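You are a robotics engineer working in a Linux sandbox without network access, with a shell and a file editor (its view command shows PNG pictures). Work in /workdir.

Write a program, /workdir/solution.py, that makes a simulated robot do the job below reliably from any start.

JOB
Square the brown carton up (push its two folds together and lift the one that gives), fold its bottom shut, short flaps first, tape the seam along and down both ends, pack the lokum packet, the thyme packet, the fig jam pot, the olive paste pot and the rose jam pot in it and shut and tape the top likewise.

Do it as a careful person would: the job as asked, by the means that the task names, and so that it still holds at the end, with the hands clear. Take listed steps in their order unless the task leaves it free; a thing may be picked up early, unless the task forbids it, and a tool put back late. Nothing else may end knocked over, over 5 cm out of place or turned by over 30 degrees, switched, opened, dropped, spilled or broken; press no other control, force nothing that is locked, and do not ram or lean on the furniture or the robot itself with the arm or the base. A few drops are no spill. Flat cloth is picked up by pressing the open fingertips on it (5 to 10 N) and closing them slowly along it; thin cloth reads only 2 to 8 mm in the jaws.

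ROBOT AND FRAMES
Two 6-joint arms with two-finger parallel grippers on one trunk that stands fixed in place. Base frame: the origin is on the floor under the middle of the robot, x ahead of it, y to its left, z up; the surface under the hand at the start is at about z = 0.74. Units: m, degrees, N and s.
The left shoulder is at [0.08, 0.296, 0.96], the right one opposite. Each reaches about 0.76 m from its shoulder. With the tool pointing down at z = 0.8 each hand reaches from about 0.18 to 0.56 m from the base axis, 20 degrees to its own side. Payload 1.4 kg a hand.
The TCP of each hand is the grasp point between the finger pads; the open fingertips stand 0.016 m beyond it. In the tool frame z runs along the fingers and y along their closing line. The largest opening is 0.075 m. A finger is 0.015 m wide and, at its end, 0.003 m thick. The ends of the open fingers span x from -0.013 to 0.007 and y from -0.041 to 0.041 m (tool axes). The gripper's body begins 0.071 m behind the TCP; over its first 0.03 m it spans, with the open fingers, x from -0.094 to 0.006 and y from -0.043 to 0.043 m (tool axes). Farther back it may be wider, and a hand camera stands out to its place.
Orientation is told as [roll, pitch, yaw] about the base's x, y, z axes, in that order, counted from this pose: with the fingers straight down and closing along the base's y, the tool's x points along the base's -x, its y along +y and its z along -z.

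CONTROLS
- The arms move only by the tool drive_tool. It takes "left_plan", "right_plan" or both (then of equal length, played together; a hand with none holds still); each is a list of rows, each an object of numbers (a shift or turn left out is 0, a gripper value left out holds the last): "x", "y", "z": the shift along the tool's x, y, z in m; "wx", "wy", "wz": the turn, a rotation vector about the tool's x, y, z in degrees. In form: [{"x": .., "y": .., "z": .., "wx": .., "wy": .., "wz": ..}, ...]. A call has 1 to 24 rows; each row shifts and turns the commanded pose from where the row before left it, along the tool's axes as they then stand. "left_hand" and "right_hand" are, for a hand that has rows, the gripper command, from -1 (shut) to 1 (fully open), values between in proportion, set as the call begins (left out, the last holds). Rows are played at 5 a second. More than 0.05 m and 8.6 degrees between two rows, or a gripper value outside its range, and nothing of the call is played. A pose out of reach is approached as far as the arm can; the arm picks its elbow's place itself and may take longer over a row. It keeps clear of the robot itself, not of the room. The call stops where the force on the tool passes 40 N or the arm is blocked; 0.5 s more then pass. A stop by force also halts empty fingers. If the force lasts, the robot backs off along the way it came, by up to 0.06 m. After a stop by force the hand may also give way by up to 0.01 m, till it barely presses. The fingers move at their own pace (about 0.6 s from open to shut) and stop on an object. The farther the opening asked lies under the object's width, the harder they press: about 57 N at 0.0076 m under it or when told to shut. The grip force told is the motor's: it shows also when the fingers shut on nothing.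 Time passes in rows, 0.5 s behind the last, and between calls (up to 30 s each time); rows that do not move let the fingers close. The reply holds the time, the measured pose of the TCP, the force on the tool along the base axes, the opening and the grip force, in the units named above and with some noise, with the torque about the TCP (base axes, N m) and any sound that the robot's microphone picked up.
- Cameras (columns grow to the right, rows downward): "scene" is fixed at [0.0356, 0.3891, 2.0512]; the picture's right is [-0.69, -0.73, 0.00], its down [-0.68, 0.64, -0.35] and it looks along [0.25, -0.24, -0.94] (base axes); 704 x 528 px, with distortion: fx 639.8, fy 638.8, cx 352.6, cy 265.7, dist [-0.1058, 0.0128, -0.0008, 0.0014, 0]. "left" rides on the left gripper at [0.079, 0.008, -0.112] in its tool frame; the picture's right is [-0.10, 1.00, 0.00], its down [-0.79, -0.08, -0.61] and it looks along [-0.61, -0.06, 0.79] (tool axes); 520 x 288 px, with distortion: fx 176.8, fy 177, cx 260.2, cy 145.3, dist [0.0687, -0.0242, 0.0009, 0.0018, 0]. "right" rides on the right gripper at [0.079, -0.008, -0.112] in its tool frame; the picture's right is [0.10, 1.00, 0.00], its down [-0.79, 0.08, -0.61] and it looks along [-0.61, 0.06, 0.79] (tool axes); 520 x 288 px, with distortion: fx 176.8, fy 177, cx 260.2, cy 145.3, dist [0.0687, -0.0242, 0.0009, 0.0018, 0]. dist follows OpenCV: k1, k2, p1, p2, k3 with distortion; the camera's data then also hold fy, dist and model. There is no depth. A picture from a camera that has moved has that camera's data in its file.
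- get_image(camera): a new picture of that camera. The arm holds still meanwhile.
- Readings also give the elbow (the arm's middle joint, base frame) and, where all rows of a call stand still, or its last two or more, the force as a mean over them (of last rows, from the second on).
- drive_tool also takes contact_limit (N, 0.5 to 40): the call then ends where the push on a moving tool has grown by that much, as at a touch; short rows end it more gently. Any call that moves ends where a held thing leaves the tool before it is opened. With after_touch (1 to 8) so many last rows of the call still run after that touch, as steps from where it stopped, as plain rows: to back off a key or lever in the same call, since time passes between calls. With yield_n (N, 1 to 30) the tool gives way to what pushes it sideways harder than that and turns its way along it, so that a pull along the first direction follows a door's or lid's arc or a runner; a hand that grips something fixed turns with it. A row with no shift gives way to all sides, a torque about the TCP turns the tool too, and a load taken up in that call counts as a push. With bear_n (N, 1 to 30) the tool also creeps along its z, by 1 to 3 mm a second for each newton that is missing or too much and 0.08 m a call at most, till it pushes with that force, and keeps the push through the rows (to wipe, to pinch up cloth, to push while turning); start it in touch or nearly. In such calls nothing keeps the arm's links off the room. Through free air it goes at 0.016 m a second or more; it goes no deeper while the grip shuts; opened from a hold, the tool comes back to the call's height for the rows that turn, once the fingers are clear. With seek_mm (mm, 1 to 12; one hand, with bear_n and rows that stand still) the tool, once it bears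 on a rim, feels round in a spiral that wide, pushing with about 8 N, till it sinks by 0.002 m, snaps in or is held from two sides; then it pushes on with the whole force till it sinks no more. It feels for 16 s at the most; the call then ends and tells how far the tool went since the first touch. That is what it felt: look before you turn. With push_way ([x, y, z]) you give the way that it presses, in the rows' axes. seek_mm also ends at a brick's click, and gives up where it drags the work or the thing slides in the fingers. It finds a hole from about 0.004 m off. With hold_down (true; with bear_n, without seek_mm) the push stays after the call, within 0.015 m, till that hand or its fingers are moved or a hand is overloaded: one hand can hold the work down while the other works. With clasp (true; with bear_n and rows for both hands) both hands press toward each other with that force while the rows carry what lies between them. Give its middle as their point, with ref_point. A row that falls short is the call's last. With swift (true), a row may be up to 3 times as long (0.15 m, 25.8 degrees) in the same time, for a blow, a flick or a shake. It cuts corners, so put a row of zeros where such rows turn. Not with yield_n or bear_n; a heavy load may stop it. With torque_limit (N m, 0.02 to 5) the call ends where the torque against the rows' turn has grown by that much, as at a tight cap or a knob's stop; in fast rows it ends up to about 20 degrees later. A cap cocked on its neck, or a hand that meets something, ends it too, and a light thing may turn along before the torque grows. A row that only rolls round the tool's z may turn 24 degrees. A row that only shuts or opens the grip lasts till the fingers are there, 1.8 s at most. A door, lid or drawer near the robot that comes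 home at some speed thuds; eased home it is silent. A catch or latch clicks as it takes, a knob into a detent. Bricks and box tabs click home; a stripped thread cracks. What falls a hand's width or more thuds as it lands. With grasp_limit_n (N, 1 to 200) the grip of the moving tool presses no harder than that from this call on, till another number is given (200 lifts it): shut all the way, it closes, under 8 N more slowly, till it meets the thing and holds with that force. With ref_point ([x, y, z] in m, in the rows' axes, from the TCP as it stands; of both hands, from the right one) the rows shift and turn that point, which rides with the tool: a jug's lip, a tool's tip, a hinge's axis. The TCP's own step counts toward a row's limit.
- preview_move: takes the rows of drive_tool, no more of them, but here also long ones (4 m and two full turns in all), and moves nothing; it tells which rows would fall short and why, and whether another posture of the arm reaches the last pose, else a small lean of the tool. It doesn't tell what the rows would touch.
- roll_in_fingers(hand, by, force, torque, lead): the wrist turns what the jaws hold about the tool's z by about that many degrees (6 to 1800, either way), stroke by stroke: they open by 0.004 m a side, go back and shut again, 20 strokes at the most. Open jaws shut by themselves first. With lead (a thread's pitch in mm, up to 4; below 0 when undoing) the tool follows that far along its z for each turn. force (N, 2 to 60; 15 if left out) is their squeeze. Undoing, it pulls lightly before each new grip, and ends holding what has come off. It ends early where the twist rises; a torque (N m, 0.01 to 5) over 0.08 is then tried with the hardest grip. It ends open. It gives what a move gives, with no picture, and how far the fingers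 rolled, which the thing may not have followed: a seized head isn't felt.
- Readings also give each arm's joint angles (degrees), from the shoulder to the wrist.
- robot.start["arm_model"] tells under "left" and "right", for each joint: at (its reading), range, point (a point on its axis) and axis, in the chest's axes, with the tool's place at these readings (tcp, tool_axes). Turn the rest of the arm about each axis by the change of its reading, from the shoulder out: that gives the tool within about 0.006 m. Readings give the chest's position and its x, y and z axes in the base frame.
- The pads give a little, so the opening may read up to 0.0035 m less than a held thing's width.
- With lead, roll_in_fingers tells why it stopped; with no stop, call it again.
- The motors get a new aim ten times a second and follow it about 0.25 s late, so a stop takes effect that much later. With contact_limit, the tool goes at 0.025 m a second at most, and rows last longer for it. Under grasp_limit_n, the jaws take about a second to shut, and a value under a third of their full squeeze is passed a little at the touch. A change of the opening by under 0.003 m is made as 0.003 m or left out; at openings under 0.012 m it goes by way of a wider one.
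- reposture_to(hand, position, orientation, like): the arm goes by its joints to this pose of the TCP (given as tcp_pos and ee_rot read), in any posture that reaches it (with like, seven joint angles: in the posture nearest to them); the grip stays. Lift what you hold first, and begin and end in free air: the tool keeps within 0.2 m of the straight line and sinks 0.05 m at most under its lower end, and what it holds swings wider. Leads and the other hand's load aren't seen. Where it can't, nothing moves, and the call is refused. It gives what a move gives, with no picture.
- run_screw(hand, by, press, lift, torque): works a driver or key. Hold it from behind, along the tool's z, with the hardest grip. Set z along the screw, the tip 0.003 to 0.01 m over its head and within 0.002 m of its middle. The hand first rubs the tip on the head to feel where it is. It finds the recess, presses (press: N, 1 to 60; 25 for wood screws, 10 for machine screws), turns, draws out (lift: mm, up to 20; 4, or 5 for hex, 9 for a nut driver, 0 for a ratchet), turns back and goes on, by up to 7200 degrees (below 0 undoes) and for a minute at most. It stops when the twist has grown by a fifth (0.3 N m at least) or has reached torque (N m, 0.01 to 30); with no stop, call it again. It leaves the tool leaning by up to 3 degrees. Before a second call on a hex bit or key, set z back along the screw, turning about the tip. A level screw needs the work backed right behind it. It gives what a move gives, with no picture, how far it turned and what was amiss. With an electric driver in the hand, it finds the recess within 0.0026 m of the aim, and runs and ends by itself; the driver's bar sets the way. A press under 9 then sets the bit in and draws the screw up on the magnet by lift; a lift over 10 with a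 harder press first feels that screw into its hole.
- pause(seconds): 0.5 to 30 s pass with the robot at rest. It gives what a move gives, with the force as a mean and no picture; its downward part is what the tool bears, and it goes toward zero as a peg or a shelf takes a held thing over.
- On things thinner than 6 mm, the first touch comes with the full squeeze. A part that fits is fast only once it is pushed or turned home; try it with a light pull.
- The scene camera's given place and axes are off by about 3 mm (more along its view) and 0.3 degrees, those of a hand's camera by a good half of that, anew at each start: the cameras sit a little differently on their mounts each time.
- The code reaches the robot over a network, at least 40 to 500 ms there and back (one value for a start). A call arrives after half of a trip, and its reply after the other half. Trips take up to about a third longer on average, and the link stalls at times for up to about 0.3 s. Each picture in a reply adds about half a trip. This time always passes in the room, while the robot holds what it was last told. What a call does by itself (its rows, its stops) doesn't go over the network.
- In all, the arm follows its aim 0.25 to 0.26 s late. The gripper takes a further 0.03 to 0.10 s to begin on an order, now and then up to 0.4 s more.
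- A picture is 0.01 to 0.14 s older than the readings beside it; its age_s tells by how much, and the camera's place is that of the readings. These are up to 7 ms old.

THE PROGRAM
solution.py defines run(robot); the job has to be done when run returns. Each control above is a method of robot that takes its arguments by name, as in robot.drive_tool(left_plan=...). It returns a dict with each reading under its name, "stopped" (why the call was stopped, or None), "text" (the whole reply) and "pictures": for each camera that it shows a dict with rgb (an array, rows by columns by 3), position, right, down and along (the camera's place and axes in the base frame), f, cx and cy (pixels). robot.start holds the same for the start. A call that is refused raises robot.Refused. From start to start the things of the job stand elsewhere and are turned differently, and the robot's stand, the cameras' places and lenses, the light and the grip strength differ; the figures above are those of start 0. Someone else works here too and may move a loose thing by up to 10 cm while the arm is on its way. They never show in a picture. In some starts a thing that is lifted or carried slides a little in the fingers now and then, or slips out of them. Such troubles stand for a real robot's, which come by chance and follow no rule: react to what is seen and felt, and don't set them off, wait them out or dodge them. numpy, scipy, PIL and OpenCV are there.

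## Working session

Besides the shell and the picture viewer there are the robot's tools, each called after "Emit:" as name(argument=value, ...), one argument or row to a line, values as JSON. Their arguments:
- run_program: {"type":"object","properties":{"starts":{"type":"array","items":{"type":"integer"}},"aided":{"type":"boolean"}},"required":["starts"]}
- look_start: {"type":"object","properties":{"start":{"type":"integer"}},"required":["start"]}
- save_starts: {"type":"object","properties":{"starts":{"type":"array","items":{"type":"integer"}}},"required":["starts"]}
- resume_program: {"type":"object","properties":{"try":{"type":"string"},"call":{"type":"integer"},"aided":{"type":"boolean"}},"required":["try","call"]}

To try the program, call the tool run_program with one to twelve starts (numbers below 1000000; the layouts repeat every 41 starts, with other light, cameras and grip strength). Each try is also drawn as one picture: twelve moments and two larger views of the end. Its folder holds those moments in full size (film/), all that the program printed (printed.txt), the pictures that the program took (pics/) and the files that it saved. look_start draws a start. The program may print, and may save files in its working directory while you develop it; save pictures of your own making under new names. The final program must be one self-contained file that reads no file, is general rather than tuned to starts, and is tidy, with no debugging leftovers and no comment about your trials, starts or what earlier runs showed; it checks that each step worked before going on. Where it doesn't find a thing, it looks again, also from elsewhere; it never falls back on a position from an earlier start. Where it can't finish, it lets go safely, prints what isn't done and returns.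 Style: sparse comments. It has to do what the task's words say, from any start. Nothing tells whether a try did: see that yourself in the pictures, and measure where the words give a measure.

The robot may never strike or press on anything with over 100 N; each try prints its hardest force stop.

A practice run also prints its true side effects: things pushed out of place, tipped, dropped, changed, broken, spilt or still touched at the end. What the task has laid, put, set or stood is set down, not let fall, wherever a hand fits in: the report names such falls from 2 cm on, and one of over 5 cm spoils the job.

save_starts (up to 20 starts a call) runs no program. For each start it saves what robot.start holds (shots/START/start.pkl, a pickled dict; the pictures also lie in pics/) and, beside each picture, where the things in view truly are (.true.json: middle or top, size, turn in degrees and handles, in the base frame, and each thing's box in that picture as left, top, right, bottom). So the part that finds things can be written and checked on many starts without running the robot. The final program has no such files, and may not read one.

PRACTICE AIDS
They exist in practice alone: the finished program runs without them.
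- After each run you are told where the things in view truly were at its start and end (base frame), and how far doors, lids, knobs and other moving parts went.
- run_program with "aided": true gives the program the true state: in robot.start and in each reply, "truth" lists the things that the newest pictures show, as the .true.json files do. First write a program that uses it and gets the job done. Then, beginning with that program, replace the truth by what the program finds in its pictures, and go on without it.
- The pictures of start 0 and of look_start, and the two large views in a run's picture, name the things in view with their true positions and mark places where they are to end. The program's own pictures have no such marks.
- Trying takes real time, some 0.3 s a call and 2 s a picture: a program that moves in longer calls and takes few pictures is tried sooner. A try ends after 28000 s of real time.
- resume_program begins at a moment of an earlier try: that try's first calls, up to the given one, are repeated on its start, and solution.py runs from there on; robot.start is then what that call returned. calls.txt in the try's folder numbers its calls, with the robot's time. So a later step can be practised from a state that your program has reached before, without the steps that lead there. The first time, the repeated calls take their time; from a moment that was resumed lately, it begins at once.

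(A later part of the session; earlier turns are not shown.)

```bash
cd /workdir; cat sight.py eyes.py
```

```text
from plan import *

# ---------------------------------------------------------------- pictures

CORNERS = np.array([[a, b, c] for a in (-1, 1) for b in (-1, 1) for c in (-1, 1)], float)


def tones(rgb):
    """Brightness, redness and yellowness."""
    r, g, b = np.moveaxis(np.log(rgb + np.float32(3)), -1, 0)
    return np.stack([(r + g + b) / 3, r - b, g - (r + b) / 2], -1)


def over(x, level, soft):
    return np.clip(0.5 + (x - level) / (2 * soft), 0, 1)


def under(x, level, soft):
    return 1 - over(x, level, soft)


def card_colour(light, red, yellow):
    doubt = np.maximum(over(red, 0.4, 0.1), under(light, -1.1, 0.2))
    return 0.5 * doubt + (1 - doubt) * over(red, -0.2, 0.06) * over(yellow, 0.035, 0.025) * under(yellow, 0.22, 0.04)


# Each takes brightness, redness and yellowness, counted from those of the table.
COLOURS = {
    'card': card_colour,
    'wood': lambda light, red, yellow: over(red, -0.3, 0.06) * under(red, 0.22, 0.06) * under(abs(yellow), 0.04, 0.02),
    'pale': lambda light, red, yellow: over(light, 0.3, 0.15) * under(red, -0.2, 0.06) * under(abs(yellow - 0.04), 0.08, 0.03),
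    'white': lambda light, red, yellow: over(light, 0.68, 0.15) * under(red, -0.42, 0.04) * under(abs(yellow), 0.045, 0.02),
    'purple': lambda light, red, yellow: under(yellow, -0.22, 0.12) * under(red, -0.25, 0.15),
    'yellow': lambda light, red, yellow: over(yellow - 0.3 * red, 0.15, 0.04) * over(red, 0.1, 0.2),
    'green': lambda light, red, yellow: over(yellow, 0.17, 0.08) * under(red - yellow, -0.5, 0.1),
    'amber': lambda light, red, yellow: over(yellow, 0.11, 0.04) * under(yellow - 0.3 * red, 0.15, 0.03) * over(red, 0.02, 0.1),
    'pink': lambda light, red, yellow: under(yellow, -0.12, 0.06) * over(red, -0.2, 0.1),
    'red': lambda light, red, yellow: under(yellow, -0.18, 0.1) * over(red, 0.1, 0.15),
    'orange': lambda light, red, yellow: over(red, 0.25, 0.1) * over(yellow, -0.12, 0.1),
}


def lookup(image, uv, outside=0):
    flat = np.float32(uv).reshape(-1, uv.shape[-2], 2)
    out = cv2.remap(image, flat, None, cv2.INTER_LINEAR, borderValue=[outside] * 4)
    return out.reshape(uv.shape[:-1] + image.shape[2:])


class View:
    """A picture with its camera's true pose; `free` is 0 where the robot hides the room."""

    def __init__(self, camera, picture, pose, balls, wood):
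        self.camera, self.pose, self.rgb, self.wood = camera, pose, picture['rgb'], wood
        self.f = V(picture['f'], picture.get('fy', picture['f']))
        self.centre = V(picture['cx'], picture['cy'])
        self.lens = np.array(picture.get('dist', np.zeros(5)), float)
        self.matrix = np.array([[self.f[0], 0, self.centre[0]], [0, self.f[1], self.centre[1]], [0, 0, 1]])
        self.tone = tones(cv2.GaussianBlur(self.rgb.astype(np.float32), (0, 0), 0.7))
        robot = np.zeros(self.rgb.shape[:2], np.uint8)
        for ball in balls:
            ray = ball[:3] - pose.p
            if np.linalg.norm(ray) > 1.5 * ball[3] + 0.012 and ray @ pose.R[:, 2] > 0.02:
                across = axes(ray, x=V(0.36, 0.48, 0.8))[:, :2] * (1.15 * ball[3] + 0.006 + 0.012 * np.linalg.norm(ray))
                rim = self.project(ball[:3] + np.array([across @ V(cosd(a), sind(a)) for a in range(0, 360, 30)]), True)
                cv2.fillConvexPoly(robot, np.int32(rim), 1)
        grey = ndi.binary_opening(cv2.GaussianBlur(self.tone[..., 1], (0, 0), 1) < 0.3) | (self.tone[..., 0] < 2.6)
        self.free = np.float32(~ndi.binary_dilation((robot > 0) & grey, iterations=3))
        self.free[[0, 1, -2, -1]] = self.free[:, [0, 1, -2, -1]] = 0
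        self.kept = {}

    def project(self, points, clamp=False):
        local = (points - self.pose.p) @ self.pose.R
        xy = local[..., :2] / np.maximum(local[..., 2:], 1e-3)
        r2 = (xy ** 2).sum(-1, keepdims=True)
        k1, k2, p1, p2, k3 = self.lens
        near = np.minimum(r2, 3.0)
        bent = xy * (1 + near * (k1 + near * (k2 + near * k3)))
        bent = bent + (r2 < 3) * (2 * xy * (xy @ V(p2, p1))[..., None] + near * V(p2, p1))
        uv = np.clip(bent * self.f + self.centre, -4000, 4000)
        return uv if clamp else np.where(local[..., 2:] > 0.02, uv, -99)

    def rays(self, uv):
        flat = cv2.undistortPointsIter(np.float64(uv).reshape(-1, 1, 2), self.matrix, self.lens, None, None, (3, 30, 1e-9))
        local = np.column_stack([flat.reshape(-1, 2), np.ones(len(flat))])
        return local / np.linalg.norm(local, axis=1, keepdims=True)

    def vote(self, kind):
        """From -1 to 1: whether each pixel has the colour of that kind of thing."""
        if kind not in self.kept:
            tone = self.tone - self.wood[self.camera]
            if kind in ('card', 'wood'):
                tone[..., 2] = cv2.GaussianBlur(tone[..., 2], (0, 0), 1.2)
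            self.kept[kind] = np.float32(COLOURS[kind](*np.moveaxis(tone, -1, 0)) * 2 - 1) * self.free
        return self.kept[kind]

    def slopes(self):
        if 'slopes' not in self.kept:
            grain = V(0.02, 0.025, 0.02) + V(0.3, 0.6, 0.6) * np.exp(-self.tone[..., :1])
            self.kept['slopes'] = [np.float32(cv2.Sobel(self.tone, -1, *d, scale=1 / 8) / grain) for d in ((1, 0), (0, 1))]
        return self.kept['slopes']

    def contrast(self, uv, normal, offsets):
        """How strong an edge of that normal is, at each offset from each place: 0 to 1."""
        along = normal[:, ::-1] * V(-1, 1)
        grid = (uv[:, None, None] + offsets[:, None, None] * normal[:, None, None]
                + np.linspace(-3.5, 3.5, 5)[:, None] * along[:, None, None]).reshape(len(uv), -1, 2)
        across, down = (lookup(s, grid).reshape(len(uv), -1, 5, 3).mean(2) for s in self.slopes())
        power = ((across * normal[:, :1, None] + down * normal[:, 1:, None]) ** 2).sum(-1)
        aside = ((across * along[:, :1, None] + down * along[:, 1:, None]) ** 2).sum(-1)
        free = lookup(self.free, uv[:, None] + offsets[:, None] * normal[:, None])
        return np.sqrt(power) * free * power / (power + 3 * aside + 1e-6)


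# ---------------------------------------------------------------- fitting models of boxes to edges

class Boxes:
    def __init__(self, boxes):
        boxes = list(boxes)
        self.p = np.array([pose.p for pose, _ in boxes])
        self.R = np.array([pose.R for pose, _ in boxes])
        self.half = np.array([half for _, half in boxes])

    def place(self, index, local):
        return self.p[index] + np.einsum('nij,nj->ni', self.R[index], local * self.half[index])

    def corners(self):
        return self.p[:, None] + np.einsum('bij,bcj->bci', self.R, CORNERS * self.half[:, None])

    def hide(self, eye, points):
        start = np.einsum('bi,bij->bj', eye - self.p, self.R)
        way = np.einsum('ni,bij->nbj', points - eye, self.R) + 1e-12
        reach = np.abs((self.half - 0.0003) / way)
        enter, leave = (-start / way - reach).max(2), (-start / way + reach).min(2)
        return ((enter < leave) & (enter < 0.998) & (leave > 0)).any(1)

    def outline(self, view, step=0.009):
        """Points on the boxes' contours that the view shows: box, place in it, and the edge's axis."""
        facing = np.einsum('bi,bij->bj', view.pose.p - self.p, self.R) / self.half
        found = []
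        for b, half in enumerate(self.half):
            for axis in np.flatnonzero(half > step / 2):
                i, j = (axis + 1) % 3, (axis + 2) % 3
                count = int(2 * half[axis] / step)
                for s, t in ((-1, -1), (-1, 1), (1, -1), (1, 1)):
                    if (s * facing[b, i] > 1) != (t * facing[b, j] > 1):
                        part = np.empty((count, 5))
                        part[:, [i, j, 3, 4]] = s, t, b, axis
                        part[:, axis] = (2 * np.arange(count) + 1) / count - 1
                        found.append(part)
        found = np.vstack(found)
        index, local, axis = found[:, 3].astype(int), found[:, :3], found[:, 4].astype(int)
        points = self.place(index, local)
        uv = view.project(points)
        along = view.project(points + 0.002 * self.R[index, :, axis]) - uv
        size = np.linalg.norm(along, axis=1)
        keep = (lookup(view.free, uv[None])[0] > 0.99) & (size > 0.2) & (size < 20)
        keep[keep] = ~self.hide(view.pose.p, points[keep])
        return index[keep], local[keep], uv[keep], along[keep, ::-1] * V(-1, 1) / size[keep, None]


def edge_terms(view, model, blur):
    """Contour points, how each one's shift shows in the picture, how far off an edge is seen, and the trust in that."""
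    index, local, uv, normal = model.outline(view)
    if len(uv) < 5:
        return None
    pixels = max(0.8, blur * view.f[0] / np.linalg.norm(model.p.mean(0) - view.pose.p))
    offsets = np.arange(-2.5 * pixels - 1.5, 2.5 * pixels + 1.6, 0.5)
    strength = view.contrast(uv, normal, offsets)
    before, here, after = strength[:, :-2], strength[:, 1:-1], strength[:, 2:]
    peak = (here > before) & (here >= after)
    place = offsets[1:-1] + 0.25 * (before - after) / np.minimum(before + after - 2 * here, -1e-6) * peak
    weight = peak * here ** 2.5 / (here ** 2 + 1) * np.exp(-0.5 * (place / pixels) ** 2)
    total = weight.sum(1)
    trust = total / (total + 0.3)
    scale = np.sqrt(trust) / (2 * pixels)
    points = model.place(index, local)
    slope = np.column_stack([((view.project(points + 1e-4 * e) - uv) * normal).sum(1) / 1e-4 for e in np.eye(3)])
    return index, local, slope * scale[:, None], (weight * place).sum(1) / (total + 1e-9) * scale, trust


def fit_edges(views, build, x, spread, blurs=(0.005, 0.004, 0.003, 0.002, 0.0015, 0.001, 0.001)):
    """Refines the parameters x of the boxes build(x). Also gives the share of their edges that was found."""
    prior, x = np.array(x, float), np.array(x, float)
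    for blur in blurs:
        model = Boxes(build(x))
        nudged = [Boxes(build(x + 0.01 * step)) for step in np.diag(spread)]
        H, pull, trusts = np.eye(len(x)), (prior - x) / spread, []
        for index, local, slope, offset, trust in filter(None, (edge_terms(view, model, blur) for view in views)):
            points = model.place(index, local)
            J = 100 * np.column_stack([((other.place(index, local) - points) * slope).sum(1) for other in nudged])
            H, pull, trusts = H + J.T @ J, pull + J.T @ offset, trusts + list(trust)
        x += spread * np.linalg.solve(H, pull) * (1.4 if blur > 0.001 else 1)
    return x, np.mean(trusts or [0])


# ---------------------------------------------------------------- fitting coloured shapes

def ring(centre, radius, *heights):
    a = np.arange(0, 360, 20)
    return np.vstack([np.column_stack([radius * cosd(a), radius * sind(a), 0 * a + z]) for z in heights]) + centre


def overlap(views, parts):
    """The votes inside the parts' outlines, and the pixels seen there. A part is a colour and its convex lumps."""
    votes = seen = 0
    for view in views:
        for kind, lumps in parts:
            hulls = [uv for uv in map(view.project, lumps) if (uv != -99).all()]
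            if not hulls:
                continue
            low = np.int32(np.maximum(np.vstack(hulls).min(0), 0))
            high = np.int32(np.minimum(np.vstack(hulls).max(0) + 2, view.free.shape[::-1]))
            if (high > low).all():
                mask = np.zeros((high - low)[::-1], np.uint8)
                for uv in hulls:
                    cv2.fillConvexPoly(mask, cv2.convexHull(np.int32(16 * (uv - low))), 1, shift=4)
                window = np.s_[low[1]:high[1], low[0]:high[0]]
                votes += cv2.sumElems(view.vote(kind)[window] * mask)[0]
                seen += cv2.sumElems(view.free[window] * mask)[0]
    return votes, seen


def climb(score, x, step, halvings=4):
    x, step = np.array(x, float), np.array(step, float)
    best = score(x)
    for _ in range(halvings + 1):
        for _ in range(15):
            before = best
            for move in np.vstack([np.diag(step), -np.diag(step)]):
                while (new := score(x + move)) > best:
                    x, best = x + move, new
            if best == before:
                break
        step = step / 2
    return x, best


CELL = 0.004
GRID = np.stack(np.meshgrid(np.arange(0.05, 1.05, CELL), np.arange(-0.95, 0.85, CELL), [0.0], indexing='ij'), -1)[:, :, 0]


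def chart(views, kind, height):
    """The votes for a colour over the table, as seen at that height."""
    points = GRID + (TABLE + height) * Z
    votes, weights = 0, 1e-4
    for view in views:
        uv, way = view.project(points), view.pose.p - points
        far = np.linalg.norm(way, axis=-1)
        weight = (np.maximum(way[..., 2], 0) / far) ** 2 * np.minimum(view.f[0] / far / 500, 1) ** 2
        votes, weights = votes + weight * lookup(view.vote(kind), uv), weights + weight * lookup(view.free, uv)
    return np.float32(votes / (weights + 0.01))


def search(layers, yaws, allowed=1):
    """Where flat patterns fit their charts best. A layer is a chart and a function from x, y to weights."""
    x, y = np.meshgrid(*[np.arange(-62, 63) * CELL] * 2, indexing='ij')
    best = (-np.inf,)
    for yaw in yaws:
        total = 0
        for votes, pattern in layers:
            kernel = np.float32(pattern(x * cosd(yaw) + y * sind(yaw), y * cosd(yaw) - x * sind(yaw)))
            total = total + cv2.filter2D(votes, -1, kernel / np.abs(kernel).sum(), borderType=cv2.BORDER_CONSTANT)
        total = np.where(allowed, total / len(layers), -2)
        cell = np.unravel_index(total.argmax(), total.shape)
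        best = max(best, (total[cell], *GRID[cell][:2], yaw))
    return V(*best[1:]), best[0]


def patch(x, y, half_x, half_y, rim=0.0):
    """1 inside a rectangle, and as much in all below 0 on a rim round it."""
    inside = (abs(x) < half_x) & (abs(y) < half_y)
    around = (abs(x) < half_x + rim) & (abs(y) < half_y + rim) & ~inside
    return inside / inside.sum() - around / max(around.sum(), 1)


def spot(x, y, radius, rim):
    inside, around = np.hypot(x, y) < radius, abs(np.hypot(x, y) - radius - rim / 2) < rim / 2
    return inside / inside.sum() - around / around.sum()


def on_table(x, y, yaw):
    return Pose((x, y, TABLE), rz(yaw))
from sight import *

# ---------------------------------------------------------------- the cameras, and finding the arms' errors

SCENE_SPREAD = V(0.3, 0.3, 0.3, 0.003, 0.003, 0.004)


def given_pose(picture):
    R = np.column_stack([picture['right'], picture['down'], picture['along']])
    return Pose(picture['position'], Rotation.from_matrix(R).as_matrix())


class Eyes:
    def __init__(self, rig):
        self.rig = rig
        pictures = rig.robot.start['pictures']
        self.mounts = {hand: arm.said.inv() @ given_pose(pictures[hand]) for hand, arm in rig.arms.items()}
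        self.scene, self.scene_errors = given_pose(pictures['scene']), np.zeros(6)
        self.wood = {camera: V(4.1, 0.55, -0.02) for camera in pictures}

    def mount(self, hand):
        errors = self.rig.arms[hand].errors
        return self.mounts[hand] @ Pose(errors[14:], turn(errors[11:14]))

    def place(self, camera, joints):
        if camera == 'scene':
            return self.scene @ Pose(self.scene_errors[3:], turn(self.scene_errors[:3]))
        arm = self.rig.arms[camera]
        return arm.forward(joints + arm.errors[:6]) @ self.mount(camera)

    def view(self, camera, picture=None):
        picture = picture or self.rig.robot.get_image(camera=camera)['pictures'][camera]
        arms = self.rig.arms
        joints = None if camera == 'scene' else arms[camera].joints - arms[camera].errors[:6]
        balls = np.vstack([arm_balls(arm, arm.joints, hand_balls(arm.width)) for arm in arms.values()])
        view = View(camera, picture, self.place(camera, joints), balls, self.wood)
        view.joints = joints
        return view

    def learn_wood(self, views):
        points = GRID[70:150:2, 100:350:2] + TABLE * Z
        for camera in self.wood:
            tone = np.vstack([lookup(view.tone, view.project(points)).reshape(-1, 3) for view in views if view.camera == camera])
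            tone = tone[(abs(tone[:, 1] - 0.55) < 0.17) & (abs(tone[:, 2] + 0.02) < 0.06) & (tone[:, 0] > 3.3)]
            for width in (0.04, 0.03):
                if len(tone) > 50:
                    self.wood[camera] = np.median(tone[abs(tone[:, 2] - self.wood[camera][2]) < width], axis=0)
        for view in views:
            view.kept.clear()

    def set_errors(self, x, views):
        self.rig.left.calibrate(x[:17])
        self.rig.right.calibrate(x[17:34])
        self.scene_errors = x[34:40]
        for view in views:
            view.pose = self.place(view.camera, view.joints)

    def calibrate(self, views, matches, widths, flat=None):
        """Makes the views agree on the room's features and, if given, on the flat carton's edges."""
        spread = np.r_[ARM_SPREAD, ARM_SPREAD, SCENE_SPREAD, 0.02, 0.02, 5]
        x = np.r_[self.rig.left.errors, self.rig.right.errors, self.scene_errors, np.zeros(3)]
        first, second, rays_a, rays_b = matches
        for width in widths:
            poses, moves = [view.pose for view in views], np.zeros((len(views), 6, len(x)))
            for k, step in enumerate(np.diag(spread)[:40]):
                self.set_errors(x + 0.01 * step, views)
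                for n, (view, pose) in enumerate(zip(views, poses)):
                    spin = view.pose.R @ pose.R.T
                    moves[n, :, k] = 100 * np.r_[spin[2, 1], spin[0, 2], spin[1, 0], view.pose.p - pose.p]
            self.set_errors(x, views)
            R, p = np.array([pose.R for pose in poses]), np.array([pose.p for pose in poses])
            a, b = np.einsum('nij,nj->ni', R[first], rays_a), np.einsum('nij,nj->ni', R[second], rays_b)
            t = p[second] - p[first]
            ta, tb, ab = np.cross(t, a), np.cross(t, b), np.cross(a, b)
            size = np.sqrt((ta ** 2 + tb ** 2).sum(1, keepdims=True)) + 1e-9
            miss = (ab * t).sum(1, keepdims=True) / size
            shift = ab - miss / size * (np.cross(a, ta) + np.cross(b, tb))
            on_a = np.hstack([np.cross(a, -tb - miss / size * np.cross(ta, t)), -shift]) / size
            on_b = np.hstack([np.cross(b, ta - miss / size * np.cross(tb, t)), shift]) / size
            weight = (np.linalg.norm(t, axis=1, keepdims=True) > 0.03) / (1 + (miss / width) ** 2) / max(0.008, width)
            J = [weight * (np.einsum('ni,nik->nk', on_a, moves[first]) + np.einsum('ni,nik->nk', on_b, moves[second]))]
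            want = [-(weight * miss)[:, 0]]
            if flat is not None:
                model = Boxes(flat_carton(flat + x[40:]).plates().values())
                for n, view in enumerate(views):
                    if terms := edge_terms(view, model, width / 3):
                        points, slope = model.place(*terms[:2]), terms[2]
                        rows = -np.hstack([np.cross(points - view.pose.p, slope), slope]) @ moves[n]
                        spin = np.radians(np.cross(points - model.p.mean(0), slope)[:, 2])
                        rows[:, 40:] = np.column_stack([slope[:, :2], spin]) * spread[40:]
                        J, want = J + [rows], want + [terms[3]]
            J, want = np.vstack(J), np.concatenate(want)
            x = x + spread * np.linalg.solve(J.T @ J + np.eye(len(x)), J.T @ want - x / spread)
            self.set_errors(x, views)
        return np.mean(np.abs(miss) < 0.006)


def match_features(views):
    sift = cv2.SIFT_create(contrastThreshold=0.015, enable_precise_upscale=True)
    found, matches = [], []
    for view in views:
        keys, marks = sift.detectAndCompute(cv2.cvtColor(view.rgb, cv2.COLOR_RGB2GRAY), np.uint8(view.free))
        found.append((view.rays([key.pt for key in keys]), np.sqrt(marks / marks.sum(1, keepdims=True))) if len(keys) > 9 else None)
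    for i, j in zip(*np.triu_indices(len(views), 1)):
        if found[i] and found[j]:
            likeness = found[i][1] @ found[j][1].T
            best, top = likeness.argmax(1), np.partition(likeness, -2, axis=1)[:, -2:]
            sure = np.flatnonzero((likeness.argmax(0)[best] == np.arange(len(best))) & (1 - top[:, 1] < 0.55 * (1 - top[:, 0])))
            if len(sure) >= 6:
                matches += [(i, j, found[i][0][k], found[j][0][best[k]]) for k in sure]
    return [np.array(column) for column in zip(*matches)]


def flat_carton(x):
    return Carton(on_table(x[0], x[1], x[2]) + (CARD + WIDE * sind(2) / 2) * Z)


def find_flat(views):
    """x, y and yaw of the flat carton, or None."""
    x, score = search([(chart(views, 'card', 0.008), lambda u, v: patch(u, v, 0.17, 0.12, 0.02))], range(0, 180, 5))
    if score < 0.3:
        return None
    x = climb(lambda x: overlap(views, [('card', [on_table(*x) @ (CORNERS * V(0.17, 0.12, 0.004) + 0.004 * Z)])])[0], x, (0.004, 0.004, 2), 2)[0]

    def slots(x):
        lines = on_table(*x) @ np.array([[[u - 0.03, s * v, 0.01] for s in (-1, 1) for v in np.linspace(0.06, 0.11, 8)]
                                        for u in np.linspace(-0.012, 0.012, 17)])
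        depth = [np.nanmean(np.where(lookup(view.free, uv) > 0.99, lookup(view.tone, uv)[..., 0], np.nan), axis=1)
                 for view in views for uv in [view.project(lines)] if (lookup(view.free, uv) > 0.99).mean(1).min() > 0.3]
        return sum(np.median(light) - light.min() for light in depth)

    x = max(x, x + V(0, 0, 180), key=slots)
    return fit_edges(views, lambda x: flat_carton(x).plates().values(), x, V(0.01, 0.01, 3))[0]
```

```bash
cd /workdir; sed -n 1,250p job.py
```

```text
from lab import *
def tumble(g,W,z0,z1,target,half=(.122,.0735)):
    """W: frame on the table under the centre. Turns the top away from the robot."""
    def hand(h,B,out,f):
        s=SIDE[h]; R=ry(18)@axes(V(sind(38),-s*cosd(38),0),y=Z); at=V(-.010 if s>0 else .005,0,.016)
        return Aim(B@tip_at(V(0,s*(.1035+out),0),R,at),-s*f*B.R[:,1],at)
    B0=W+z0*Z; B1=Pose(target.p+z1*Z,target.R@ry(90))
    def mid(t):
        B=B0.toward(B1,t); B.p[2]=TABLE+half[0]*sind(90*t)+half[1]*cosd(90*t)+.02; return B
    way=[mid(t) for t in np.linspace(0,1,7)]+[B1+.005*Z]
    print('rooms',[rooms(g,h,[hand(h,B,0,0) for B in [B0]+way]) for h in SIDE])
    both=lambda f:{h:f(h) for h in SIDE}
    g.move(**both(lambda h:hand(h,B0+.08*Z,.06,0)),joints=True,grip=dict(left=1,right=1))
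    g.move(**both(lambda h:hand(h,B0,.02,0)))
    g.move(**both(lambda h:[hand(h,B0,0,0),hand(h,B0,0,4)]),speed=.04,wait=1); show(g); state(g,'t0')
    g.move(**both(lambda h:[hand(h,B,0,4) for B in way]),speed=.08,spin=25); show(g); state(g,'t1')
    g.move(**both(lambda h:[hand(h,B1,0,4),hand(h,B1,0,0),hand(h,B1,.03,0)]),speed=.04)
    return state(g,'t2')
def ground(c):
    a=c.pose.R[:,0]; a=a*np.sign(a[1])
    return Pose(V(*c.pose.p[:2],TABLE),rz(heading(a)-90))
def short_aim(W,h,rim,a,f,r=.052,out=0):
    s=SIDE[h]; lean=50-25*a/135
    n=V(0,s*cosd(a),sind(a)); d=V(0,-s*sind(a),cosd(a))
    R=axes(V(0,-s*sind(lean),-cosd(lean)),x=V(0,s,0))
    return Aim(W@tip_at(V(0,s*.1018,rim-.004)+r*d+(.004+out)*n,R),-f*(W.R@n))
def stand(g,W,L,target):
    """Stands the lying carton up by the long flap on top. W: under the walls' centre."""
    Rg=axes(V(cosd(22),sind(22),0),y=-Z); e=V(-.122,0,.1453); p0=35
    def at(p,pitch,gap=0,out=0,F=W):
        R=ry(pitch)@Rg; return F@tip_at(p-out*ry(pitch)[:,0],R,V(0,gap/2,-.012))
    pre=at(e+V(-.06,0,-.012),p0,.05); top=e+V(0,0,L*sind(p0)+.145*(cosd(p0)-1)-.005)
    travel(g,'right',pre,.05)
    g.move(right=[at(e-.012*Z,p0,.05),at(e+.02*Z+.012*X,p0,.05)],speed=.07); state(g,'s0',['scene','right'])
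    g.move(right=at(e+.045*Z+.025*X,p0),speed=.07,grip=dict(right=-1),wait=1); show(g,'',['right']); state(g,'s0b',['scene','right'])
    g.move(right=at(top,p0),speed=.12,wait=1); show(g,'',['right']); state(g,'s1',['scene','right'])
    a=at(top,p0); b=at(V(.072,0,L),90,F=target)
    way=[a.toward(b,t)+(.012+.03*sind(180*t))*Z for t in (.25,.5,.75,1)]
    g.move(right=way,wait=1); show(g,'',['right']); state(g,'s2')
    g.move(right=b+(-.004*Z),speed=.04,wait=1); g.jaws('right',.05); g.move(right=b+.05*Z+V(0,-.02,0))
    c=g.mem['carton']; c.pose=Pose(target.p+(L-.122)*Z,target.R@ry(90)@W.R.T@c.pose.R)
    return state(g,'s3')
def short_aim(W,h,rim,a,f,r=.052,out=0,x=0):
    s=SIDE[h]; lean=50-25*a/135
    n=V(0,s*cosd(a),sind(a)); d=V(0,-s*sind(a),cosd(a))
    R=axes(V(0,-s*sind(lean),-cosd(lean)),x=V(0,s,0))
    return Aim(W@tip_at(V(x,s*.1018,rim-.004)+r*d+(.004+out)*n,R),-f*(W.R@n))
def apart(g,L,R,wl=0,wr=0):
    P=lambda a:a.pose if isinstance(a,Aim) else a
    a=arm_balls('left',solve('left',P(L))[0],hand_balls(wl)); b=arm_balls('right',solve('right',P(R))[0],hand_balls(wr))
    return round(1000*(np.linalg.norm(a[:,None,:3]-b[:,:3],axis=2)-a[:,None,3]-b[:,3]).min())
def pinch(W,h,x,y,z,lean=35,out=0):
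    s=SIDE[h]; R=axes(V(0,-s*sind(lean),-cosd(lean)),x=V(0,s,0))
    return W@tip_at(V(x,s*y,z+out),R)
def hold(g,h,c,wall,end,y=.05):
    W=ground(c); P=c.plates()[wall,end][0]; e=W.inv()@(P@V(0,ENDS[end]*(FLAP/2-.015),0))
    at=lambda out:pinch(W+W.R@V(0,e[1],0),h,e[0],y,e[2]-.012,out=out)
    g.jaws(h,.04); travel(g,h,at(.045)); g.move(**{h:at(0)},speed=.08); w=g.jaws(h,0)
    g.move(**{h:Aim(at(0),(0,0,-2))}); return w
def letgo(g,h):
    a=g.arms[h]; g.move(**{h:a.aim.pose}); g.jaws(h,.04); g.move(**{h:a.aim.pose+V(0,.02*SIDE[h],.045)})
def stand(g,c,target,az=10,p0=45):
    """target: frame on the table under the middle of the held (back) wall."""
    W=ground(c); P=c.plates()['back','bottom'][0]; edge=P@V(0,-FLAP/2,0); L=.244
    W=Pose(V(*edge[:2],TABLE),W.R); hgt=edge[2]-TABLE; e=V(0,0,hgt)
    Rg=axes(V(cosd(az),sind(az),0),y=-Z)
    def at(p,pitch,gap=0,F=W):
        R=ry(pitch)@Rg; return F@tip_at(p+.024*ry(pitch)[:,0],R,V(-.003,gap/2,.016))
    gap=.05; under=V(-.004,0,-.002)
    way=[at(e+under+V(-.045,0,0),p0,gap),at(e+under,p0,gap),at(e+V(.012,0,.025),p0,gap)]
    top=e+V(0,0,L*sind(p0)+hgt*(cosd(p0)-1)-.005)
    a=at(top,p0); b=at(V(0,0,L),86,F=target)
    arc=[a.toward(b,t)+(.008+.03*sind(180*t))*Z for t in (.25,.5,.75,1)]
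    print('rooms',[rooms(g,'right',[w]) for w in way+[a]+arc])
    g.jaws('right',gap); travel(g,'right',way[0]); g.settle('right')
    g.move(right=way[1],speed=.05); show(g,'',['right']); state(g,'s0',['scene','right'])
    g.move(right=way[2],speed=.07)
    g.move(right=at(e+V(.025,0,.05),p0),speed=.07,grip=dict(right=-1),wait=1); show(g,'',['right']); state(g,'s0b',['scene','right'])
    g.move(right=a,speed=.12,wait=1)
    g.move(right=arc,wait=1); show(g,'',['right']); state(g,'s2')
    g.move(right=Aim(b,(0,0,-1.5)),speed=.04,wait=1)
    if getattr(g.robot.r,'dry',0) is True:
        c.pose=Pose(V(0,0,0),target.R@ry(90)@W.R.T@c.pose.R); c.pose.p=target.p+.122*Z-c.plates()['back'][0].p
    return state(g,'s3')
def door_aim(B,th,a,f,d=.05,r=.052,out=0):
    """B: frame on the table under the inner back-left corner."""
    t=V(-sind(th),cosd(th),0); w=V(cosd(th),sind(th),0); lean=50-25*a/135
    n=w*cosd(a)+Z*sind(a); up=Z*cosd(a)-w*sind(a)
    R=axes(V(0,-sind(lean),-cosd(lean)),x=Y)
    return Aim(B@tip_at(d*t+.0018*w+.169*Z+r*up+(.005+out)*n,R),-f*(B.R@n))
def slide(g,h,c,wall,end,y=.05,lean=45):
    W=ground(c); P=c.plates()[wall,end][0]; e=W.inv()@(P@V(0,ENDS[end]*(FLAP/2-.015),0))
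    P=pinch(W+W.R@V(0,e[1],0),h,e[0],y,e[2]-.010,lean=lean); P=tip_at(P@TIP,ry(-3)@P.R)
    print('slide room',rooms(g,h,[P]))
    g.move(**{h:g.arms[h].aim.pose}); g.jaws(h,.022); g.move(**{h:P},speed=.08); w=g.jaws(h,0)
    g.move(**{h:Aim(P,(0,0,-1.5))}); return w
def stand(g,c,target,az=3,p0=25,end='bottom',wall='back',L=.244,last=84):
    """target: frame on the table under the middle of the held wall."""
    W=ground(c); P=c.plates()[wall,end][0]; edge=P@V(0,ENDS[end]*FLAP/2,0)
    W=Pose(V(*edge[:2],TABLE),W.R); hgt=edge[2]-TABLE
    Rg=axes(V(cosd(az),sind(az),0),y=-Z)
    def at(p,pitch,gap=0,F=W,lie=None):
        R=ry(pitch)@Rg; return F@tip_at(p+.026*ry(pitch if lie is None else lie)[:,0],R,V(-.003,gap/2,.016))
    e=lambda phi:V(L,0,0)+ry(phi)@V(-L,0,hgt)
    way=[at(e(0)+V(-.05,0,-.008),p0,.05),at(e(0)+V(0,0,-.008),p0,.05)]
    b=at(V(0,0,L),last,F=target); a=at(e(p0-5),p0)
    arc=[a.toward(b,t)+(.008+.03*sind(180*t)+.012*(t<.9))*Z for t in (.25,.5,.75,1)]
    print('rooms',[rooms(g,'right',[w]) for w in way+[a]+arc])
    g.jaws('right',.05); travel(g,'right',way[0]); g.settle('right')
    g.move(right=way[1],speed=.06)
    g.move(right=[at(e(3),p0,.022),at(e(12),p0,.022)],speed=.07,grip=dict(right=.022/.0375-1)); state(g,'s0',['scene','right'])
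    g.move(right=a,speed=.07,grip=dict(right=-1),wait=1); show(g,'',['right']); state(g,'s1',['scene','right'])
    g.move(right=arc,wait=1); show(g,'',['right']); state(g,'s2')
    g.move(right=Aim(b,(0,0,-1.5)),speed=.04,wait=1)
    if getattr(g.robot.r,'dry',0) is True:
        c.pose=Pose(V(0,0,0),target.R@ry(90)@W.R.T@c.pose.R); c.pose.p=target.p+(L-.122)*Z-c.plates()[wall][0].p
    return state(g,'s3')
def flap_grip(c,h,wall,end,y=.05,lean=45,splay=None,out=0,depth=.025):
    """Pinch pose on a long flap of the standing carton."""
    W=ground(c); P=c.plates()[wall][0]; s=SIDE[h]; side=np.sign((W.inv()@P.p)[0]-0)
    a=c.flaps[wall,end] if splay is None else -splay
    H=Pose(P.p+V(0,0,HIGH_WALL/2),W.R@ry(-side*a))
    R=axes(V(0,-s*sind(lean),-cosd(lean)),x=V(0,s,0))
    return H@tip_at(V(0,s*(y+out*.5),FLAP-depth+out),R)
def take_flap(g,h,c,wall,end,**k):
    at=lambda out:flap_grip(c,h,wall,end,out=out,**k)
    print('grip rooms',rooms(g,h,[at(.045)]),rooms(g,h,[at(0)]))
    g.jaws(h,.04); travel(g,h,at(.045)); g.move(**{h:at(0)},speed=.08); w=g.jaws(h,0)
    g.move(**{h:Aim(at(0),(0,0,-1.5))}); return w
def leave(g,h):
    a=g.arms[h]; P=a.aim.pose; g.move(**{h:P}); g.jaws(h,.035); g.move(**{h:P@Pose((0,0,-.02))+V(0,.01*SIDE[h],.028)},speed=.1)
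def box(c,wall):
    """Frame on the table under the squared carton's middle, from the held wall."""
    P=c.plates()[wall][0]; W=ground(c); side=np.sign((W.inv()@P.p)[0])
    return Pose(V(*P.p[:2],TABLE)-side*.0718*W.R[:,0],W.R)
def push_aim(W,h,rim,a,f,x=0,r=.058,out=0):
    return short_aim(W,h,rim,a,f,r=r,out=out+.001,x=x)
def push_aim(W,h,rim,a,f,x=0,r=.058,out=0,lean=42,spin=0):
    s=SIDE[h]; lean=lean-12*a/135
    n=V(0,s*cosd(a),sind(a)); d=V(0,-s*sind(a),cosd(a))
    R=turn(-s*spin*n)@axes(V(0,-s*sind(lean),-cosd(lean)),x=V(0,s,0))
    return Aim(W@tip_at(V(x,s*.1018,rim-.004)+r*d+(.005+out)*n,R),-f*(W.R@n))
PUSH=dict(right=dict(lean=32,spin=8),left=dict(lean=45,spin=3))
def fold_short(g,h,c,rim,end):
    W=box(c,'front'); A=lambda a,f,**k:push_aim(W,h,rim,a,f,x=-np.interp(a,(30,75),(.012,.004)),**PUSH[h],**k)
    out=.025+.1*cosd(c.angle)/sind(c.angle)
    print('short rooms',rooms(g,h,[A(0,0,out=out)]+[A(a,0) for a in range(0,136,15)]))
    travel(g,h,A(0,0,out=out),.075)
    g.move(**{h:[A(0,0,out=out-.02),A(0,2)]+[A(a,4.5) for a in range(15,91,15)]+[A(110,4),A(125,4)]},speed=.06,wait=3)
    g.move(**{h:[A(a,0) for a in (110,90,70)]+[A(45,0,out=.02),A(45,0,out=.02).pose+V(0,.03*SIDE[h],.04)]},speed=.1)
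    return state(g,'fs'+h,['scene',h])
def long_aim(W,h,rim,a,f,r=.058,out=0,y=.008,lean=55):
    s=SIDE[h]; n=V(-s*cosd(a),0,sind(a)); d=V(s*sind(a),0,cosd(a))
    R=ry(-10)@axes(V(0,-s*sind(lean),-cosd(lean)),x=V(0,s,0))
    return Aim(W@tip_at(V(-s*.0718,s*y,rim)+r*d+(.007+out)*n,R),-f*(W.R@n))
def crease_aim(W,h,rim,a,f,r=.052,out=0):
    s=SIDE[h]; n=V(0,s*cosd(a),sind(a)); d=V(0,-s*sind(a),cosd(a)); lean=np.interp(a,(90,135),(42,30))
    R=ry(-8)@axes(V(0,-s*sind(lean),-cosd(lean)),x=V(0,s,0))
    return Aim(W@tip_at(V(0,s*.1018,rim-.004)+r*d+(.005+out)*n,R),-f*(W.R@n))
both=lambda f:{h:f(h) for h in SIDE}
ROLLER=V(.142,-.057,0)
def gun_grip(beta=25,x=-.05):
    return tip_at(V(x,-.023,-.018),axes(V(sind(beta),0,-cosd(beta)),x=-X))
def gun_at(W,y,z,psi):
    """Gun pose with the roller's axis at (0,y,z) of W; it travels along W's y."""
    R=np.column_stack([-V(0,sind(psi),cosd(psi)),-V(0,cosd(psi),-sind(psi)),-X])
    return W@Pose(V(0,y,z)-R@ROLLER,R)
GUNBALLS=np.array([[x,-.023,0,.019] for x in np.linspace(-.14,-.02,6)]+[[.037+.03*cosd(a),.003+.03*sind(a),0,.034] for a in range(0,360,60)]+[[.13,-.047,z,.022] for z in (-.012,.012)]+[[.1,-.04,0,.03]])
def held_gun(grip):
    return np.column_stack([grip.inv()@GUNBALLS[:,:3],GUNBALLS[:,3]])
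def gun_grip(beta,flip,x=-.05):
    return tip_at(V(x,-.023,-.018),axes(V(sind(beta),0,-cosd(beta)),x=flip*X))
def leaning(az,lean):
    """Tool pointing toward az, lean from the vertical, camera underneath."""
    return rz(az)@ry(-lean)@DOWN
def long_aim(W,h,rim,a,f,r=.056,out=0):
    s=SIDE[h]; n=V(s*cosd(a),0,sind(a)); d=V(-s*sind(a),0,cosd(a))
    R=leaning(-110,50) if s>0 else leaning(10,45)
    return Aim(W@tip_at(V(s*.0718,s*np.interp(a,(40,80),(0,.02)),rim)+r*d+(.007+out)*n,R),-f*(W.R@n))
def frame_of(c,h=45):
    a=c.pose.R[:,0]; return Pose(V(*c.pose.p[:2],TABLE),rz(h+wrap(heading(a)-90-h,180)))
def hold_aim(W,rim,a,f,y=.05,az=-90,lean=25):
    z=rim+.0035+.031*cosd(a)/sind(a)
    return Aim(W@tip_at(V(0,y,z),leaning(az,lean)),(0,0,-f))
def hinge(W,wall,rim):
    """y along the crease, z up, x inward."""
    az,half,drop={'front':(0,.07,0),'back':(180,.07,0),'right':(90,.1,.004),'left':(-90,.1,.004)}[wall]
    return W@Pose(R=rz(az))@Pose((-half,0,rim-drop))
class Push:
    def __init__(s,H,R,r=.06,way=1,along=lambda a:0,off=.008): s.H,s.R,s.r,s.way,s.along,s.off=H,R,r,way,along,off
    def aim(s,a,f=0,out=0):
        F=s.H@Pose(R=ry(a)); R=s.R(a) if callable(s.R) else s.R
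        return Aim(tip_at(F@V(-s.way*(s.off+out),s.along(a),s.r),R),s.way*f*F.R[:,0])
    def angle(s,arm):
        p=s.H.inv()@arm.tip
        return np.degrees(np.arctan2(p[0],p[2])+s.way*np.arcsin(min(1,s.off/np.hypot(p[0],p[2]))))
def sweep(g,pushes,a0,a1,f0,fmax,step=12):
    way=np.sign(a1-a0); f={h:f0 for h in pushes}; got=a0
    for k in range(int(abs(a1-a0)/step*2)+4):
        a=got+way*min(step,way*(a1-got))
        g.move(**{h:p.aim(a,f[h]*min(1,(k+1)/3)) for h,p in pushes.items()},speed=.07)
        now={h:p.angle(g.arms[h]) for h,p in pushes.items()}
        for h in f: f[h]=np.clip(f[h]+.2*way*(a-now[h]),0,fmax) if k>1 else f[h]
        got=np.mean(list(now.values())); print(f'   {a:.0f}:',*[f'{now[h]:.0f}/{f[h]:.1f}' for h in f],end='')
        if way*(a1-got)<4: break
    print(); return f
def lack(arm):
    """The force that the hand still lacks to be at its aim."""
    pose,points,spins=chain(arm.hand,arm.q+arm.offset); at=arm.aim.at
    J=np.cross(spins,pose@at-points)
    return np.linalg.solve(J.T@(J/STIFFNESS[:,None])+3e-4*np.eye(3),arm.aim.pose@at-pose@at)
def sweep(g,pushes,angles,force,fmax,gain=.8):
    extra={h:np.zeros(3) for h in pushes}
    for a in angles:
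        aims={}
        for h,p in pushes.items():
            aim=aims[h]=p.aim(a,force(a)); aim.force=aim.force+p.H.R@ry(a)@extra[h]
            aim.force*=min(1,fmax/(np.linalg.norm(aim.force)+1e-9))
        g.move(**aims,speed=.07)
        for h,p in pushes.items():
            arm=g.arms[h]; F=p.H.R@ry(a); f=F.T@(arm.aim.force+gain*lack(arm)); extra[h]=f-V(p.way*force(a),0,0)
            print(f' {a}{h[0]} e{(F.T@(arm.tip-arm.aim.pose@TIP)*1000).round(0)} f{f.round(0)}',end='')
        print()
def roll_aim(W,F,y,z,psi,fy=0,fz=0):
    return Aim(gun_at(W,y,z,psi)@F,W.R@V(0,fy,fz),F.inv()@ROLLER)
def gun_state(g,W,F,tag,cams=('scene',)):
    a=g.right; m=W.inv()@(a.pose@F.inv()); e=W.inv()@(a.aim.pose@F.inv()@ROLLER)
    s=f"{tag} #{g.robot.n} roller{(m@ROLLER*1000).round(0)} aim{(e*1000).round(0)} F{(W.R.T@a.felt).round(0)} L{(W.R.T@g.left.felt).round(0)}"
    if getattr(g.robot.r,'dry',0) is True: return
    T=snap(g,tag,cams,True); t=T.get('red_tape_gun'); d=None
    if t: d=W.inv()@t['centre']-m.p; s+=f" off{(d*1000).round(0)} dh{((W.inv()@t['handles'][0]-m@V(-.094,-.0166,0))*1000).round(0)}"
    try: c=truecarton(g,T); s+=f" box{(W.inv()@c.pose.p*1000).round(0)} h{heading(W.R.T@frame_of(c).R[:,0]):.0f} f{c.flaps['front','bottom']:.0f} b{c.flaps['back','bottom']:.0f}"
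    except Exception as x: s+=' nobox'
    print(s,[(k,v) for k,v in T.items() if 'tape' in k and k!='red_tape_gun'] or '')
    return d
def track(g,h,aims,extra=None,gain=.8,fmax=9,speed=.04,note=None):
    """Follows the aims; across each aim's force, the error is taken out by more force."""
    arm=g.arms[h]; extra=np.zeros(3) if extra is None else extra
    for aim in aims:
        n=unit(aim.force) if aim.force.any() else np.zeros(3); P=np.eye(3)-np.outer(n,n); extra=P@extra
        g.move(**{h:Aim(aim.pose,aim.force+extra,aim.at)},speed=speed,spin=25)
        pose,points,spins=chain(h,arm.q+arm.offset); J=np.cross(spins,pose@aim.at-points)
        C=P@(J.T@(J/STIFFNESS[:,None])+3e-4*np.eye(3))@P+np.outer(n,n)
        extra=extra+gain*np.linalg.solve(C,P@(aim.pose@aim.at-pose@aim.at)); extra*=min(1,fmax/(np.linalg.norm(extra)+1e-9))
        if note: note(extra)
    return extra
def tape(g,W,top,F,hold2=True):
    arm=g.right; A=lambda *p:roll_aim(W,F,*p); at=lambda:W.inv()@(arm.pose@F.inv()@ROLLER)
    note=lambda e=np.zeros(3):print('  #',g.robot.n,(at()*1000).round(0),(W.inv()@(arm.aim.pose@F.inv()@ROLLER)*1000).round(0),(W.R.T@e).round(1))
    z=top+.038; travel(g,'right',A(-.085,z+.01,-5),gun=False); g.move(right=A(-.085,z,-5),speed=.05); lag=at()[2]-z
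```

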